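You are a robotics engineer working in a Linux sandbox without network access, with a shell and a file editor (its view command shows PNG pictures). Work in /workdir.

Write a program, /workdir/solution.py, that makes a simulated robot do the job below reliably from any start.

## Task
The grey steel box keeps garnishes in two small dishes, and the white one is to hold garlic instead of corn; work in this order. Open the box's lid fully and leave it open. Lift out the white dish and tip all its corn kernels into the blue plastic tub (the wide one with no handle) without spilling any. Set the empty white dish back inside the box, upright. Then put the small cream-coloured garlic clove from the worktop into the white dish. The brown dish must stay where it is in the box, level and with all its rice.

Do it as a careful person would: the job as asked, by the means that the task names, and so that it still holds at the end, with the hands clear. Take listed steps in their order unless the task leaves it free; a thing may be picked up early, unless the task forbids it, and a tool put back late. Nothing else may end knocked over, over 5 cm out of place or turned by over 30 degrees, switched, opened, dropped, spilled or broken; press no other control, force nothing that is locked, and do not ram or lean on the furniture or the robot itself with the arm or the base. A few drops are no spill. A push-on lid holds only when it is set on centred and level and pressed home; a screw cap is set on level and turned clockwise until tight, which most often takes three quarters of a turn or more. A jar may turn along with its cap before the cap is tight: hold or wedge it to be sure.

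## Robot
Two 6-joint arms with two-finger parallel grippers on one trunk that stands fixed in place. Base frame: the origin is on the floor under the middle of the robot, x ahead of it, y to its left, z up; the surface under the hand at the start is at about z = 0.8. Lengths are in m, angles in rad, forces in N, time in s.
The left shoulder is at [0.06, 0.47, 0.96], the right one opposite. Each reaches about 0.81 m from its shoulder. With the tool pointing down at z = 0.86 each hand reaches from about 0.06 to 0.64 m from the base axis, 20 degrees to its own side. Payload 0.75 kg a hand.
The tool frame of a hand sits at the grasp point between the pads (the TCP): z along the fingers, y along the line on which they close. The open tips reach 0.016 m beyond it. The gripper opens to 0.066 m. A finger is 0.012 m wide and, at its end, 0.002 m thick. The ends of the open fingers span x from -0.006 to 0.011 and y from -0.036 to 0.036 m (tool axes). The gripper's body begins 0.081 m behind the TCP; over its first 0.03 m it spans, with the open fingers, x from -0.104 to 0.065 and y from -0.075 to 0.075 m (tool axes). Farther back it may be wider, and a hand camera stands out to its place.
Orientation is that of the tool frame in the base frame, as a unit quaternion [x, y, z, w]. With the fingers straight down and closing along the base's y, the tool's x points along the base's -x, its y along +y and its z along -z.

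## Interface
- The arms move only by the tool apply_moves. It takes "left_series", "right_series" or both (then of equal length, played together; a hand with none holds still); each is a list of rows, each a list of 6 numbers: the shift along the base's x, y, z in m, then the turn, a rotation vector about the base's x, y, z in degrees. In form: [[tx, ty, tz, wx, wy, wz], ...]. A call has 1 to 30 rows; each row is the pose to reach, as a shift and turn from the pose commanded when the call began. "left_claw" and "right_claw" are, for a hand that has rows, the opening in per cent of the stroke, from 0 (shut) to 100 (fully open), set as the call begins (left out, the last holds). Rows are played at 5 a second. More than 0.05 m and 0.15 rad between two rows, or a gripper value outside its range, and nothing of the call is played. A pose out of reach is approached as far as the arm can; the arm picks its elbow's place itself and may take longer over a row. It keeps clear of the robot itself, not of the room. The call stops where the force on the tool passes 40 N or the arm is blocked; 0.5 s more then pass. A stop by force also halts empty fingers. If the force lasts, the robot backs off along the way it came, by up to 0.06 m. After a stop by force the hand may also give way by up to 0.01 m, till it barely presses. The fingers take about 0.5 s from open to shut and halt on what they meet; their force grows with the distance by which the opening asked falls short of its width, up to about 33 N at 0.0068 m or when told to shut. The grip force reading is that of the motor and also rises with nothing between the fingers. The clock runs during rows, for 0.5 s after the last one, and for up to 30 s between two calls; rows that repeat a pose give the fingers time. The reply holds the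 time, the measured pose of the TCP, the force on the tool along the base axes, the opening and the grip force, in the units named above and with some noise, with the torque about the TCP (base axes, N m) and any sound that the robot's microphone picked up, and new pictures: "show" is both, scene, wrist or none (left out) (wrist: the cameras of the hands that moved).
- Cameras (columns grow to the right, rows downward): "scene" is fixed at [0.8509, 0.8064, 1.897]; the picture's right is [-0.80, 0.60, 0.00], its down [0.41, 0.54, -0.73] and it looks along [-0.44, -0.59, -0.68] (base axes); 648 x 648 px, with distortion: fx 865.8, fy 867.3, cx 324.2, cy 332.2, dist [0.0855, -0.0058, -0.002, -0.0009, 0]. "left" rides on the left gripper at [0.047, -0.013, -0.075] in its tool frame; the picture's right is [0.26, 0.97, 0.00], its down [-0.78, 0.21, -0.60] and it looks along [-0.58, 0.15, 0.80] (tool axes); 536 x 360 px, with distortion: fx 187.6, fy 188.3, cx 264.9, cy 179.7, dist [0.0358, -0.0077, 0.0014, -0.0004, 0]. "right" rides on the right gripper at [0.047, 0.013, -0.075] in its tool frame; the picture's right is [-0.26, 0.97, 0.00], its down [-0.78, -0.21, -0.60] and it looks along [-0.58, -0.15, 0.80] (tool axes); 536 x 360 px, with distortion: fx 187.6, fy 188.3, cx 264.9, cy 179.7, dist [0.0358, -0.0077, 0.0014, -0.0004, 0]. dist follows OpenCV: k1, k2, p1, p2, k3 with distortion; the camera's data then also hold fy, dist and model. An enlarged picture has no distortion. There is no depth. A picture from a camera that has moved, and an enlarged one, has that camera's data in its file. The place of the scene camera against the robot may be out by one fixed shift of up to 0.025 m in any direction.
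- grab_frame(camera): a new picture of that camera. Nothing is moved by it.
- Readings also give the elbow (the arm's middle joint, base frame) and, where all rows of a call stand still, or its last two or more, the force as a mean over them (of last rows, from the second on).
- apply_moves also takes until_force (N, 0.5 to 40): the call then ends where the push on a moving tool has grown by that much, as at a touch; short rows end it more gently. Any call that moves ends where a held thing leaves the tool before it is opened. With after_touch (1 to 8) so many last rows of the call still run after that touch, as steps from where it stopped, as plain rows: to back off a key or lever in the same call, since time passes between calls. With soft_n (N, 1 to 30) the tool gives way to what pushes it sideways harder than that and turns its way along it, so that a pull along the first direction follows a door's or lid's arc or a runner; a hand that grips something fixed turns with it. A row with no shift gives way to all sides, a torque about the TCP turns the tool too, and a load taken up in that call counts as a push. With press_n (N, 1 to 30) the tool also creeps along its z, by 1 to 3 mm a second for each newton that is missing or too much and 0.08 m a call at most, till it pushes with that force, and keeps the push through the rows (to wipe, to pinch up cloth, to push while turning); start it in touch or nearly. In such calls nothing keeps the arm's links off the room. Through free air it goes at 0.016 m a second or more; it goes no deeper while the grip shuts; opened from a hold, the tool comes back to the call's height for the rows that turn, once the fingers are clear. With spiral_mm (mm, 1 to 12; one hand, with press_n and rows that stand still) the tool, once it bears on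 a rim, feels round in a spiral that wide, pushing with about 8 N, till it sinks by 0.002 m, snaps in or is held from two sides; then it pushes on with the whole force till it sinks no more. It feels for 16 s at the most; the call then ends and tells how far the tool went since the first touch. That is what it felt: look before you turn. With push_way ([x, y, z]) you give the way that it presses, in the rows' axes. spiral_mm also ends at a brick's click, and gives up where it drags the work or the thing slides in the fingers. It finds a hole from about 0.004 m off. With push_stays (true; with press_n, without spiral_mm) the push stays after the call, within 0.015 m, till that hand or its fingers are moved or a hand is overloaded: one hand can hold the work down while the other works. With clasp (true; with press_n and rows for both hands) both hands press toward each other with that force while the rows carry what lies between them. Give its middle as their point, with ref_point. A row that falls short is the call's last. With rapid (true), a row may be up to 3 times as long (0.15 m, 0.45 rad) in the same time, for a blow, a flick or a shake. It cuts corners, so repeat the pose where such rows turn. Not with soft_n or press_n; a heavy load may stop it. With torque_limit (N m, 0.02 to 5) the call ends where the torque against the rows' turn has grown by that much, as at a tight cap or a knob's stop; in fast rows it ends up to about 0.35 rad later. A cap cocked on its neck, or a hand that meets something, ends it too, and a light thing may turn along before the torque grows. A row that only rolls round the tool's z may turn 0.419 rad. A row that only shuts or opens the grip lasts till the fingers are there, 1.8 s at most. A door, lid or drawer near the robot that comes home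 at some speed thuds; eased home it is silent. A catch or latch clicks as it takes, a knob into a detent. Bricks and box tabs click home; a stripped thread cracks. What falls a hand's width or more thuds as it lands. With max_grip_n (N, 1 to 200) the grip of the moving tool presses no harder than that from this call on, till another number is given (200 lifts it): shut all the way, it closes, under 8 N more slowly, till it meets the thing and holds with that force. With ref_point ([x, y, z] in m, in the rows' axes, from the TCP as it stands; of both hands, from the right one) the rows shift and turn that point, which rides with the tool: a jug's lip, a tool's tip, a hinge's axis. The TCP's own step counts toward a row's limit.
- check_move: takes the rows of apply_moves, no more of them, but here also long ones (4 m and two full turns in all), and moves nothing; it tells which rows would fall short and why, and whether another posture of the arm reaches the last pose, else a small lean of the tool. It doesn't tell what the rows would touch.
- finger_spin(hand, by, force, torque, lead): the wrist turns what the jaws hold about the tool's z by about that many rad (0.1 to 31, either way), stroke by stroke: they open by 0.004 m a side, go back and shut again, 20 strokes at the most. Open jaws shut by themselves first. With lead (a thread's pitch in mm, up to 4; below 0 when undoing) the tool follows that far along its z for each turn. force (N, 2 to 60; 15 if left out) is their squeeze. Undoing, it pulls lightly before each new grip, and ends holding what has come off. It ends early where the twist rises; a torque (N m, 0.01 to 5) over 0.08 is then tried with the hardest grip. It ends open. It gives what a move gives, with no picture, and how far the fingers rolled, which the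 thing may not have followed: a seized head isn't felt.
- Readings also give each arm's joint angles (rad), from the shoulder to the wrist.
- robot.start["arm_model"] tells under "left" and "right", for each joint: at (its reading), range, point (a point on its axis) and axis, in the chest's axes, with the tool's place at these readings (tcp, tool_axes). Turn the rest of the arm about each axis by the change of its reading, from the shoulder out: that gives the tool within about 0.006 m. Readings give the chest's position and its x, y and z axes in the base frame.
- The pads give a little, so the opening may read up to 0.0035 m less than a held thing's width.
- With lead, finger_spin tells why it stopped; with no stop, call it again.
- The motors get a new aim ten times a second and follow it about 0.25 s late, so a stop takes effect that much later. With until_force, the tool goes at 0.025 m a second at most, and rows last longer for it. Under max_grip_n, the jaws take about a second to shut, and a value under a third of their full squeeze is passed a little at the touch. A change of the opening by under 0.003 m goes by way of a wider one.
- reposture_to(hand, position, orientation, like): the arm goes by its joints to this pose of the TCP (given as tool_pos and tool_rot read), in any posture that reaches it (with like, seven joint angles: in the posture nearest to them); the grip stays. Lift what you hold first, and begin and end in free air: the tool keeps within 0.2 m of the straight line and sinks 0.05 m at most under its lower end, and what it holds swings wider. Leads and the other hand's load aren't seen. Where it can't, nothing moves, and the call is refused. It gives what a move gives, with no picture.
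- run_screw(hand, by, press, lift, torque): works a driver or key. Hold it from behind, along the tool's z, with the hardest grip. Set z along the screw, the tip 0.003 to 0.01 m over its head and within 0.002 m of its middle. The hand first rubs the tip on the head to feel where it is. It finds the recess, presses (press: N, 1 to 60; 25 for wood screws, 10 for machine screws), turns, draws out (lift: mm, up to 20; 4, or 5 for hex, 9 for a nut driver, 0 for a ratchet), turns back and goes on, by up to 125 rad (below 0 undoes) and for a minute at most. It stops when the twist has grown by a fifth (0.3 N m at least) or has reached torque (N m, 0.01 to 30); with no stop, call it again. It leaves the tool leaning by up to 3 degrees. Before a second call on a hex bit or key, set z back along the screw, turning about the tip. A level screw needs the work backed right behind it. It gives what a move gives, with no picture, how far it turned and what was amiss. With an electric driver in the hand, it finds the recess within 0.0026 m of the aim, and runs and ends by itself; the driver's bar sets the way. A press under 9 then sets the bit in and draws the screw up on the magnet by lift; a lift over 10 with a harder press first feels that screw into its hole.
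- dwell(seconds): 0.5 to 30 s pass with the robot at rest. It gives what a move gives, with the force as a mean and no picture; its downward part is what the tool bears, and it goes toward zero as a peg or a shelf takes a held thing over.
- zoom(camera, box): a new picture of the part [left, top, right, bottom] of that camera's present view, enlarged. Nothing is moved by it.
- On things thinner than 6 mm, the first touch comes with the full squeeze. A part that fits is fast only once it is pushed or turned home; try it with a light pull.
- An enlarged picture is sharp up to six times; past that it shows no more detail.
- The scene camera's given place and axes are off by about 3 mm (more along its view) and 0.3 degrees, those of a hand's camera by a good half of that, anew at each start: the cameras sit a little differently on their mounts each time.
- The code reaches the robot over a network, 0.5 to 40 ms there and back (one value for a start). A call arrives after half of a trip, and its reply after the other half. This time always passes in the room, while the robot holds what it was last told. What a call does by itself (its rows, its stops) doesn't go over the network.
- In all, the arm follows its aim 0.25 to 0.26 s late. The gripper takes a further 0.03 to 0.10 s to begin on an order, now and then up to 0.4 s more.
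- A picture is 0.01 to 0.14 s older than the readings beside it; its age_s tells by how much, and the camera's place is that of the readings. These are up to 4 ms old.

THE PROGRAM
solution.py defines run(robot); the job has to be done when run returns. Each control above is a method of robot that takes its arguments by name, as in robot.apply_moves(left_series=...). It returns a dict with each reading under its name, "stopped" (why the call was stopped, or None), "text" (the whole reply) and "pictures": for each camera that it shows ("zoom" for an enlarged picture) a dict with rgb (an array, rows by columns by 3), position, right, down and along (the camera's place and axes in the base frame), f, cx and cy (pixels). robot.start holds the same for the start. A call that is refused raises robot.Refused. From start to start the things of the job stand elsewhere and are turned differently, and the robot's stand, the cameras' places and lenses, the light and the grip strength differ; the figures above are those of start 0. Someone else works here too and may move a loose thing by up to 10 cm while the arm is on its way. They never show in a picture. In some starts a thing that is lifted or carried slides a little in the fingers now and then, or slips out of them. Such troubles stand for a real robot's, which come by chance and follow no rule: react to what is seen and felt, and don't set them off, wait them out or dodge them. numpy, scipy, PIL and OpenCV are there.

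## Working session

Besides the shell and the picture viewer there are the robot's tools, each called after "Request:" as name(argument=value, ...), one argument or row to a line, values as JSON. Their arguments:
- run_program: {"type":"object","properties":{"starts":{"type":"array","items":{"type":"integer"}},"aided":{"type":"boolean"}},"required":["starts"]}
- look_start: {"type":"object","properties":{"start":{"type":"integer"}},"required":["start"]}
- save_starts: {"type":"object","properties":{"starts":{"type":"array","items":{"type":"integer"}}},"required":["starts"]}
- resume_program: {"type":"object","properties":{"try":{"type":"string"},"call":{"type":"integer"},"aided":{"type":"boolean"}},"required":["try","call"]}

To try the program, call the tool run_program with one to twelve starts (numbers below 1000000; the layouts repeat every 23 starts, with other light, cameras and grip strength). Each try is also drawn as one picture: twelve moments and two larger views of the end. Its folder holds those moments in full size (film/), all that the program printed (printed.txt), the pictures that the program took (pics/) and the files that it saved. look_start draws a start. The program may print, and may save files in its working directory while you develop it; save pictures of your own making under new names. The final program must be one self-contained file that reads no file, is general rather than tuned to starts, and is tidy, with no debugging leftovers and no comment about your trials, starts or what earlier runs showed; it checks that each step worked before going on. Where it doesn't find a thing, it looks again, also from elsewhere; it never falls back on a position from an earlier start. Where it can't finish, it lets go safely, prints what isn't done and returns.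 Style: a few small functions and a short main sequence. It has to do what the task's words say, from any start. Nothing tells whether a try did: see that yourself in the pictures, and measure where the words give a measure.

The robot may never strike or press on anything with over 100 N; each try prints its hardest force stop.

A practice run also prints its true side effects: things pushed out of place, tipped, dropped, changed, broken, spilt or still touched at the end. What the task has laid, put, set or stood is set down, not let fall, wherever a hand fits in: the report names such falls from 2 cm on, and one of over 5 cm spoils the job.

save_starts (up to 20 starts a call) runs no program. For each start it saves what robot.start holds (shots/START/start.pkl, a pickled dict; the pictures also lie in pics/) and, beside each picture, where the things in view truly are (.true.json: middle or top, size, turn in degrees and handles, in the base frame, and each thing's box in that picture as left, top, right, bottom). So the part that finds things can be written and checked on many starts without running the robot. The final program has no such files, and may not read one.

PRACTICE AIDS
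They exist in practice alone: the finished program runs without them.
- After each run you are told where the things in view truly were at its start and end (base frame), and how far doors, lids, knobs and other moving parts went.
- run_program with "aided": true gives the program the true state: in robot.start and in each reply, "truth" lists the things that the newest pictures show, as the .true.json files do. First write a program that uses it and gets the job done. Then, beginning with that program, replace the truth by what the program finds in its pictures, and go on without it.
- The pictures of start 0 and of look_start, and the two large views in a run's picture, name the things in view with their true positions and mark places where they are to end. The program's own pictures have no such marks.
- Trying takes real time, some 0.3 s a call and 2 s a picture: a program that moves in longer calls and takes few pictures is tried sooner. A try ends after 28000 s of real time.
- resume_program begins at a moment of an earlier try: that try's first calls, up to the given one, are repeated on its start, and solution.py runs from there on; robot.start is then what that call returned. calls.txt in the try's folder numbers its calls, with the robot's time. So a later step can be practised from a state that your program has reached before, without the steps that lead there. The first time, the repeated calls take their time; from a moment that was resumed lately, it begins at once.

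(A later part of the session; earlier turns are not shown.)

View /tmp/a.png

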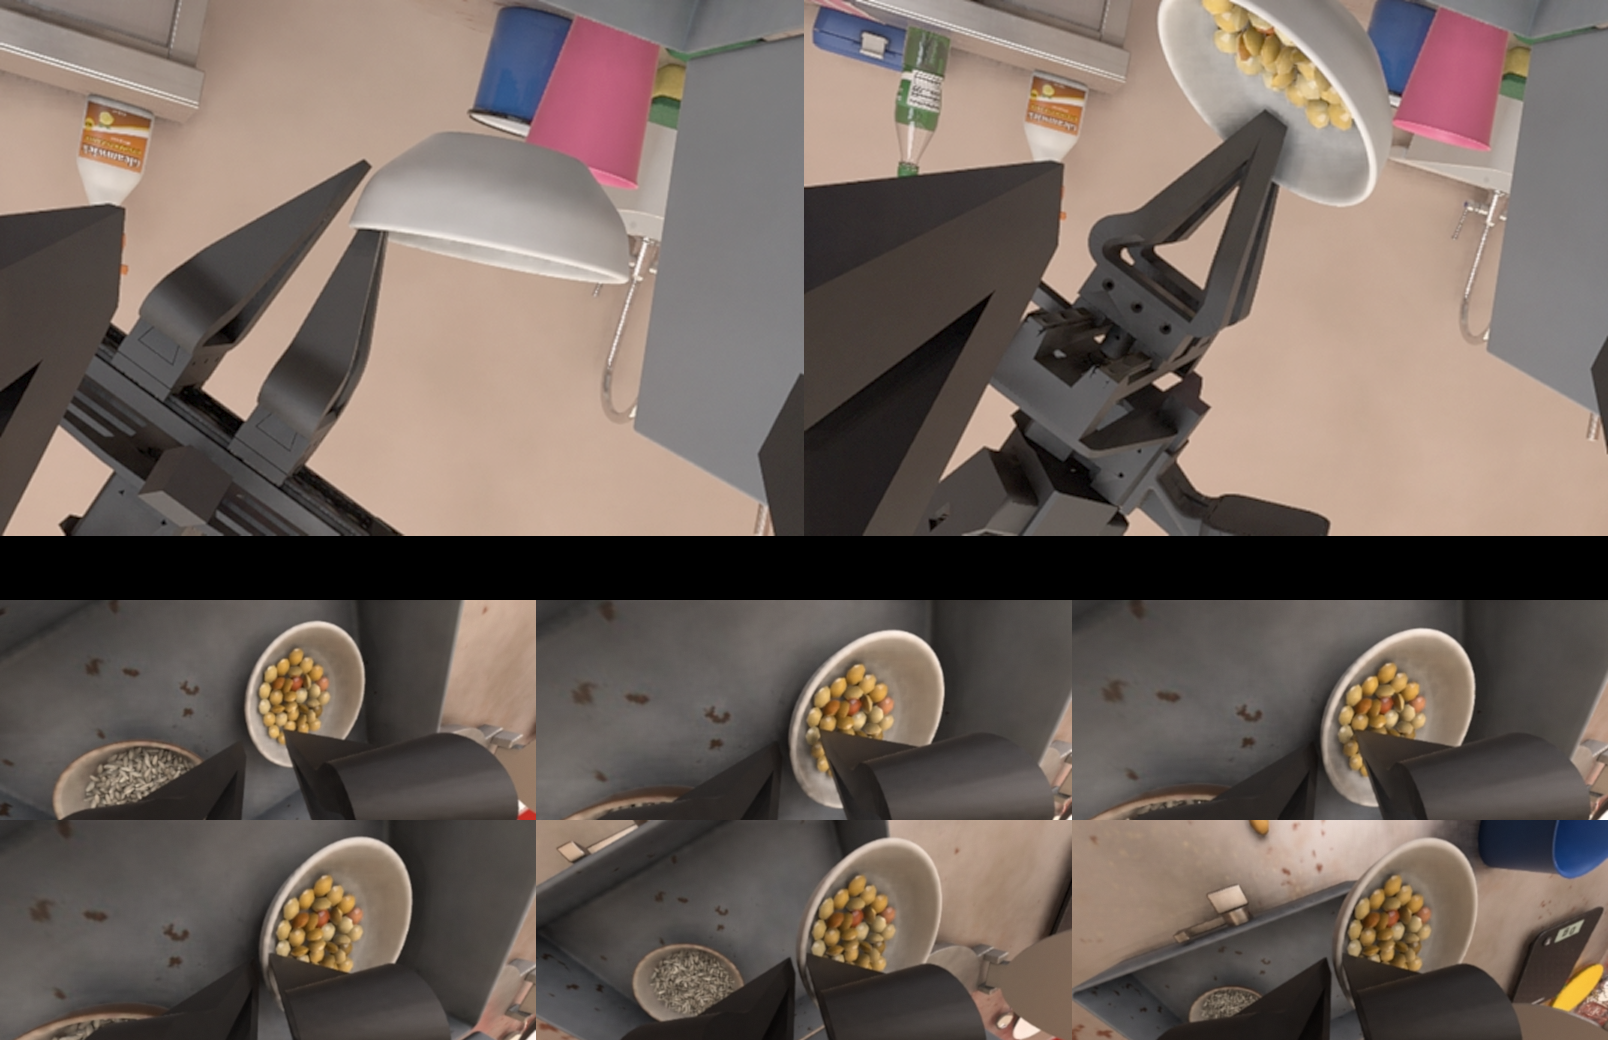

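```bash
cd /workdir; ls; ls dev runs; cat dev/lib0.py
```

```text
dev
pics
runs
shots
solution.py
start0
tab.py
dev:
col.py
common.py
e1.py
e2.py
e3.py
errs.pkl
fit0.py
g1.py
kin.py
lib0.py
masks.pkl
show.py
v1.py

runs:
002_start1
004_start1
005_start1
006_start0
006_start10
006_start15
006_start2
006_start20
006_start4
007_start1
import numpy as np, cv2, pickle, os, time
from scipy.spatial.transform import Rotation as Rot
np.set_printoptions(precision=4, suppress=True, linewidth=160)
DOWN = Rot.from_quat([0, 1, 0, 0])
def RZ(a): return Rot.from_euler('z', a, degrees=True)
def RY(a): return Rot.from_euler('y', a, degrees=True)
def RX(a): return Rot.from_euler('x', a, degrees=True)
class Hand:
    def __init__(s, robot, side):
        s.robot, s.side = robot, side
        s.read(robot.start); s.cp, s.cr = s.p.copy(), s.r
    def read(s, rep):
        s.rep = rep
        s.p = np.array(rep[s.side+'_tool_pos']); s.r = Rot.from_quat(rep[s.side+'_tool_rot'])
        s.f = np.array(rep[s.side+'_ft_force']); s.w = rep[s.side+'_grip_width']
    def play(s, poses, claw=None, **kw):
        for i in range(0, len(poses), 30):
            part = poses[i:i+30]
            rows = [list(map(float, np.r_[p-s.cp, (r*s.cr.inv()).as_rotvec(degrees=True)])) for p, r in part]
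            a = {s.side+'_series': rows}
            if claw is not None: a[s.side+'_claw'] = claw
            rep = s.robot.apply_moves(**a, **kw); s.read(rep)
            s.cp, s.cr = np.array(part[-1][0], float), part[-1][1]
            print(s.side, 't', rep['t'], 'cmd', s.cp, 'err', (s.p-s.cp)*1000, 'rot', (s.r*s.cr.inv()).as_rotvec(degrees=True).round(1), 'F', s.f, 'w', s.w, rep[s.side+'_gripper_force'], rep['stopped'])
            if rep['stopped']:
                print(rep['text']); s.cp, s.cr = s.p.copy(), s.r; break
        return rep
    def go(s, p, r=None, step=.03, turn=.12, hold=0, **kw):
        p = np.array(p, float); r = s.cr if r is None else r
        rv = (r*s.cr.inv()).as_rotvec()
        n = max(1, int(np.ceil(max(np.linalg.norm(p-s.cp)/step, np.linalg.norm(rv)/turn))))
        return s.play([(s.cp+(p-s.cp)*k/n, Rot.from_rotvec(rv*k/n)*s.cr) for k in list(range(1, n+1))+[n]*hold], **kw)
    def grip(s, claw, n=4, **kw): return s.play([(s.cp, s.cr)]*n, claw=claw, **kw)
def things(rep): return {t['name']: t for t in rep['truth']} if isinstance(rep['truth'], list) else {t['name']: t for t in rep['truth']['things']}
def aim(heading,lean,roll=0): return RZ(heading)*RY(-lean)*DOWN*RZ(roll)
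class Rec:
    def __init__(s, robot):
        s.r = robot; s.log = [('start', {}, robot.start)]; s.start = robot.start; s.Refused = robot.Refused
    def __getattr__(s, n):
        def f(**k):
            rep = getattr(s.r, n)(**k); s.log.append((n, k, rep)); return rep
        return f
    def save(s):
        out = []
        for n, k, rep in s.log:
            rep = dict(rep); rep['pictures'] = {c: {a: b for a, b in p.items() if a != 'rgb'} for c, p in (rep.get('pictures') or {}).items()}
            out.append((n, k, rep))
        pickle.dump(out, open('log.pkl', 'wb'))
import builtins
def print(*a):
    with open('mylog.txt','a') as f: builtins.print(*a,file=f)
def run(robot):
    robot = Rec(robot)
    try: main(robot)
    finally: robot.save()
```

```bash
cd /workdir; cat dev/e2.py; echo ------; cat dev/e3.py; echo -----; cat dev/kin.py; echo -----; cat dev/common.py; echo ----; cat dev/fit0.py; echo ----; cat dev/show.py
```

```text
def open_lid(L, R, T):
    h = np.array(T['cash box lid']['handles'][0]); piv = np.array(T['cash box lid']['pivot'])
    r = aim(90, 25); back = -r.apply([0, 0, 1])
    R.go(h+back*.06, r, show='wrist', claw=100)
    R.go(h+back*.004, r, step=.015, claw=60)
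    R.grip(0, n=5, max_grip_n=15)
    off = R.cp-h
    def at(a): return piv+RY(a).apply(h-piv)+off
    rep = R.play([(at(a), r) for a in np.linspace(0, 45, 13)[1:]])
    rl = aim(-28, 57)
    def tip(a): return piv+RY(a).apply([-.14, .08, 0])
    L.go(tip(30)+[-.08, .06, .1], rl, claw=0)
    L.go(tip(30)+[-.05, .02, .01], rl)
    rep = L.go(tip(30), rl, step=.015)
    rep = L.go(tip(34), rl, step=.015)
    rep = R.grip(35)
    R.go(R.cp+[0.01, -.02, .05], step=.02)
    rep = R.go([.3, -.35, 1.13], aim(45, 0))
    rep = L.play([(tip(a), rl) for a in np.linspace(34, 90, 16)[1:]], show='wrist')
    print(things(rep)['cash box lid'], rep['text'][-200:])
    rep = L.go(L.cp+[-.12, .04, .06], claw=100, show='wrist')
    print(things(rep)['cash box lid'])

def main(robot):
    T = things(robot.start)
    L, R = Hand(robot, 'left'), Hand(robot, 'right')
    b = np.array(T['cash box']['centre'])
    R.go([.3, -.35, 1.13], aim(0, 0))
    L.go([b[0]-.07, b[1]+.13, 1.12], aim(-30, 0), show='wrist', hold=3)
    L.go([b[0]-.09, b[1]+.10, 1.02], aim(-55, 20), show='wrist', hold=3)
    L.go([b[0]-.07, b[1]+.08, 1.02], aim(-55, 20, 90), show='wrist', hold=3)
    L.go([.3, .25, 1.13], aim(0, 0), show='wrist', hold=3)
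    R.go([.38, -.17, 1.13], aim(0, 0), show='wrist', hold=3)
    R.go([b[0]-.04, b[1]-.05, 1.0], aim(10, 10), show='wrist', hold=3)
    R.go([b[0]-.03, b[1]-.10, 1.03], aim(90, 25), show='wrist', hold=3)
    open_lid(L, R, T)
    R.grip(100)
    rep = L.go([b[0]-.08, b[1]+.15, 1.05], aim(-50, 20), show='wrist', hold=3)
    rep = L.go([b[0]-.05, b[1]+.12, .92], aim(-50, 25, 90), show='wrist', hold=3)
    rep = L.go([b[0]-.05, b[1]+.12, 1.0], aim(-50, 25, 0))
    rep = L.go([.3, .25, 1.13], aim(0, 0))
    rep = R.go([b[0]-.06, b[1]-.06, 1.05], aim(30, 10), show='both', hold=3)
------
def zoom_at(robot, side, X, half):
    p = robot.grab_frame(camera=side)['pictures'][side]
    c = np.array([p['right'], p['down'], p['along']]) @ (X-p['position'])
    u, v = p['f']*c[0]/c[2]+p['cx'], p['f']*c[1]/c[2]+p['cy']; h = p['f']*half/c[2]
    print('zoom', u, v, h)
    robot.zoom(camera=side, box=[int(max(0, u-h)), int(max(0, v-h*.75)), int(min(535, u+h)), int(min(359, v+h*.75))])
def main(robot):
    L, R = Hand(robot, 'left'), Hand(robot, 'right')
    d = np.array([.433, -.063, .834])
    r = aim(80, 22, 90)
    g = d+[-.007, -.037, -.001]
    R.go(g+[0, -.02, .12], r, claw=35)
    R.go(g+[0, -.012, .03], r, hold=2, show='wrist')
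    R.go(g, r, step=.01, hold=2, show='both')
    R.go(R.cp+(g-R.p), hold=2, show='both')
    R.grip(0, n=6, max_grip_n=200, show='both')
    R.go(g+[0, 0, .12], r, step=.015, show='both')
    R.go([.36, -.08, .98], aim(90, 22, 90), show='both', hold=3)
    R.go([.36, -.08, .98], aim(20, 22, 90), show='both', hold=3)
    L.go([.34, .16, .99], aim(-80, 68, 0), hold=3, show='wrist')
    zoom_at(robot, 'left', R.p+[.02, 0, .02], .11)
    R.go([.36, -.08, .98], aim(20, 22, 0), show='both', hold=3)
    zoom_at(robot, 'left', R.p+[-.01, 0, .05], .13)
-----
from common import *
from scipy.optimize import least_squares
np.set_printoptions(precision=3,suppress=True,linewidth=160)
M=start(0)['arm_model']
J=[0,1,3,4,5,6]
def fk(side,q,M=M,pts=False):
    m=M[side];R=np.eye(3);t=np.zeros(3);P=[]
    for j,a in zip(J,q):
        P.append(R@np.array(m['point'][j])+t+[0,0,.96])
        ax=np.array(m['axis'][j]);ax=ax/np.linalg.norm(ax);p=np.array(m['point'][j])
        Rj=Rot.from_rotvec(ax*(a-m['at'][j])).as_matrix()
        t=t+R@(p-Rj@p);R=R@Rj
    out=R@np.array(m['tcp'])+t+[0,0,.96],Rot.from_matrix(R@np.array(m['tool_axes']).T)
    return out+(P,) if pts else out
def ik(side,p,r,q0=None):
    m=M[side];lo,hi=np.array(m['range'])[J].T
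    if q0 is None:q0=np.array([.8,.3,1.,0,1.6,0.8])
    def f(q):
        a,b=fk(side,q);return np.r_[a-p,.2*(b*r.inv()).as_rotvec(),1e-4*(q-q0)]
    s=least_squares(f,np.clip(q0,lo+1e-3,hi-1e-3),bounds=(lo,hi));return s.x,np.linalg.norm(s.fun[:6])
DOWN = Rot.from_quat([0, 1, 0, 0])
def RZ(a): return Rot.from_euler('z', a, degrees=True)
def RY(a): return Rot.from_euler('y', a, degrees=True)
def RX(a): return Rot.from_euler('x', a, degrees=True)
def aim(heading,lean,roll=0): return RZ(heading)*RY(-lean)*DOWN*RZ(roll)
if __name__=='__main__':
  for s in range(0,23,4):
    st=start(s);print([(c,p['f'],p['cx'],p['cy'],p['dist'],p['rgb'].shape) for c,p in st['pictures'].items() if c=='left'])
    p=st['pictures']['left'];r=Rot.from_quat(st['left_tool_rot']);print(r.inv().apply(p['position']-st['left_tool_pos']),r.inv().apply(p['along']))
  for bx,by in[(.43,-.17),(.43,-.02),(.48,-.12)]:
    piv=np.array([bx+.09,by,.865])
    for a in(0,45):
        q,e=ik('right',piv+RY(a).apply([-.13,0,.041]),aim(90,25));print('R',bx,by,a,np.degrees(q).round(),round(e,4))
    for hd,ln in[(-45,50),(-25,55)]:
      q=None
      for a in(28,60,92):
        q,e=ik('left',piv+RY(a).apply([-.145,.085,0]),aim(hd,ln),q);print('  L',hd,ln,a,np.degrees(q).round(),round(e,4))
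-----
import json,pickle,glob,numpy as np,cv2
from scipy.spatial.transform import Rotation as Rot
def truth(s):
    T={}
    for f in glob.glob(f'/workdir/shots/{s}/pics/*.true.json'):
        for t in json.load(open(f))['things']: T[t['name']]=t
    return T
def start(s): return pickle.load(open(f'/workdir/shots/{s}/start.pkl','rb'))
def loadpic(path):
    p=json.load(open(path.replace('.png','.json')))
    p['rgb']=cv2.imread(path)[:,:,::-1].copy()
    return p
def proj(p,X):
    X=np.atleast_2d(np.asarray(X,float))
    R=np.array([p['right'],p['down'],p['along']])
    c=(X-np.array(p['position']))@R.T
    K=np.array([[p['f'],0,p['cx']],[0,p.get('fy',p['f']),p['cy']],[0,0,1]])
    return cv2.projectPoints(c,np.zeros(3),np.zeros(3),K,np.array(p.get('dist',np.zeros(5)),float))[0][:,0]
def sheet(ims,cols,path,scale=1):
    h=max(i.shape[0] for i in ims);w=max(i.shape[1] for i in ims)
    rows=-(-len(ims)//cols)
    S=np.zeros((rows*h,cols*w,3),np.uint8)
    for k,i in enumerate(ims): S[k//cols*h:k//cols*h+i.shape[0],k%cols*w:k%cols*w+i.shape[1]]=i
    if scale!=1: S=cv2.resize(S,None,fx=scale,fy=scale,interpolation=cv2.INTER_AREA if scale<1 else cv2.INTER_CUBIC)
    cv2.imwrite(path,S[:,:,::-1])
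----
from common import *
from scipy.optimize import least_squares
from scipy.ndimage import map_coordinates
np.set_printoptions(precision=1,suppress=True,linewidth=170)
def getlog(run):
    L=pickle.load(open(f'/workdir/runs/{run}/log.pkl','rb'))
    F={c:sorted(glob.glob(f'/workdir/runs/{run}/pics/*_{c}.png')) for c in('left','right','scene','zoom')}
    for i,(n,k,r) in enumerate(L):
        for c,p in r['pictures'].items(): p['file']=F[c].pop(0)
    return L
def rgb(p): return cv2.imread(p['file'])[:,:,::-1].copy()
def pj(p,X):
    c=(X-p['position'])@np.array([p['right'],p['down'],p['along']]).T
    z=np.maximum(c[...,2],1e-3);x=c[...,0]/z;y=c[...,1]/z;r=np.minimum(x*x+y*y,4)
    k1,k2,p1,p2,k3=p.get('dist',np.zeros(5));g=1+k1*r+k2*r*r
    return np.stack([p['f']*(x*g+2*p1*x*y+p2*(r+2*x*x))+p['cx'],p.get('fy',p['f'])*(y*g+p1*(r+2*y*y)+2*p2*x*y)+p['cy']],-1)
def edges(b,yaw,eye):
    R=Rot.from_euler('z',yaw,degrees=True);e=R.inv().apply(eye-[b[0],b[1],.8])
    C=np.array([[-.09,-.125],[-.09,.125],[.09,.125],[.09,-.125]]);vis=[e[0]<-.1,e[1]>.135,e[0]>.1,e[1]<-.135]
    S=[]
    for i in range(4):
        a,c=C[i],C[(i+1)%4];S.append((np.r_[a,.079],np.r_[c,.079]))
        if vis[i]: S.append((np.r_[a,.001],np.r_[c,.001]))
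        if vis[i]!=vis[i-1]: S.append((np.r_[a,0],np.r_[a,.079]))
    P=[];D=[]
    for a,c in S:
        n=int(np.linalg.norm(c-a)/.004);t=np.linspace(.04,.96,n)[:,None];P.append(a+t*(c-a));D.append(np.tile((c-a)/np.linalg.norm(c-a),(n,1)))
    return R.apply(np.vstack(P))+[b[0],b[1],.8],R.apply(np.vstack(D))
def seen(x,X,tcp): return Rot.from_rotvec(x[:3]).inv().apply(X-tcp-x[3:])+tcp
def fit(p,im,tcp,P,D,mask,x0=None):
    F=cv2.GaussianBlur(np.log(im.astype(np.float32)+12),(0,0),.8)
    F=np.dstack([F.mean(2),3*(F[...,0]-F[...,2]),3*(F[...,0]-F[...,1])])
    def samp(F,u): return cv2.remap(F,u[...,0].astype(np.float32),u[...,1].astype(np.float32),cv2.INTER_LINEAR)
    def geo(x):
        u=pj(p,seen(x,P,tcp));t=pj(p,seen(x,P+.001*D,tcp))-u;t/=np.linalg.norm(t,axis=1)[:,None]+1e-9
        return u,np.c_[-t[:,1],t[:,0]]
    rng=np.random.default_rng(0);sig=np.r_[[.06]*3,[.008]*3]
    x=np.zeros(6);s=sig.copy()
    for it,w in enumerate([6,6,5,4,4,3,3,2,2,2,1.5,1.5]):
        G=cv2.GaussianBlur(F,(0,0),w*.5);xs=x+rng.normal(size=(250,6))*s;sc=[]
        U=[geo(a) for a in xs];u=np.array([a[0] for a in U]);n=np.array([a[1] for a in U])
        d=np.linalg.norm(samp(G,u+w*n)-samp(G,u-w*n),axis=2);ok=samp(mask,u)>.99
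        sc=np.where(ok,np.minimum(d,.5)-.2,0).sum(1)-1*((xs/sig)**2).sum(1)
        e=xs[np.argsort(-sc)[:25]];x=e.mean(0);s=e.std(0)*1.2+sig*.02
    for r in[5,3,3,2]:
        u,n=geo(x);o=np.arange(-r,r+.01,.25);q=u[:,None]+o[None,:,None]*n[:,None]
        d=np.linalg.norm(samp(F,q+n[:,None])-samp(F,q-n[:,None]),axis=2);k=d.argmax(1)
        ok=(samp(mask,q).min(1)>.99)&(d.max(1)>.06)&(k>0)&(k<len(o)-1);tg=q[np.arange(len(k)),k]
        f=lambda x:np.r_[((pj(p,seen(x,P[ok],tcp))-tg[ok])*n[ok]).sum(1),.5*x/sig]
        S=least_squares(f,x,loss='cauchy',f_scale=.5,x_scale=sig);x=S.x
    cov=np.linalg.inv(S.jac.T@S.jac)
    return x,(abs(S.fun[:-6])<.7).sum(),len(P),np.sqrt(np.diag(cov)),tg[ok]
if __name__=='__main__':
  M={}
  for c in['left','right']:
    A=np.array([start(s)['pictures'][c]['rgb'].max(2) for s in range(23)])
    m=((A<70).mean(0)>.6).astype(np.uint8);m=cv2.morphologyEx(m,cv2.MORPH_OPEN,np.ones((3,3)))
    m[:100]=0;M[c]=1-cv2.dilate(m,np.ones((13,13))).astype(np.float32);M[c][:3]=0;M[c][:,:3]=0;M[c][:,-3:]=0
  pickle.dump(M,open('masks.pkl','wb'))
  ims=[];out=[]
  for s in[0,2,4,10,15,20]:
    L=getlog(f'006_start{s}');b=truth(s)['cash box']['centre']
    for i in range(0,10):
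      r=L[i][2]
      for c in['left','right']:
        if c not in r['pictures'] or i==5: continue
        p=r['pictures'][c];im=rgb(p) if i else start(s)['pictures'][c]['rgb'].copy();tcp=np.array(r[c+'_tool_pos']);P,D=edges(b,0,p['position'])
        x,g,n,sd,tg=fit(p,im,tcp,P,D,M[c]);rt=Rot.from_quat(r[c+'_tool_rot'])
        print(s,i,c[0],'rot',np.degrees(x[:3]),'tool',np.degrees(rt.inv().apply(x[:3])),'t',x[3:]*1000,g,n,'sd',sd[3:]*1000,'q',np.degrees(np.array(r[c+'_joint angles'])[[0,1,3,4,5,6]]).round())
        out.append((s,i,c,x,g,sd,r[c+'_joint angles']))
        for u in pj(p,seen(x,P,tcp)): cv2.circle(im,(int(round(np.clip(u[0],-9,999))),int(round(np.clip(u[1],-9,999)))),0,(0,255,0))
        if s in(4,): ims.append(im[:260])
  sheet(ims,3,'/tmp/a.png');pickle.dump(out,open('errs.pkl','wb'))
----
import sys
from common import *
# show.py out cols scale files...
ims=[cv2.imread(f)[:,:,::-1].copy() for f in sys.argv[4:]]
for i,f in zip(ims,sys.argv[4:]): cv2.putText(i,f.split('/')[-1][:-4],(4,16),0,.55,(0,255,0),1,cv2.LINE_AA)
sheet(ims,int(sys.argv[2]),sys.argv[1],float(sys.argv[3]))
```

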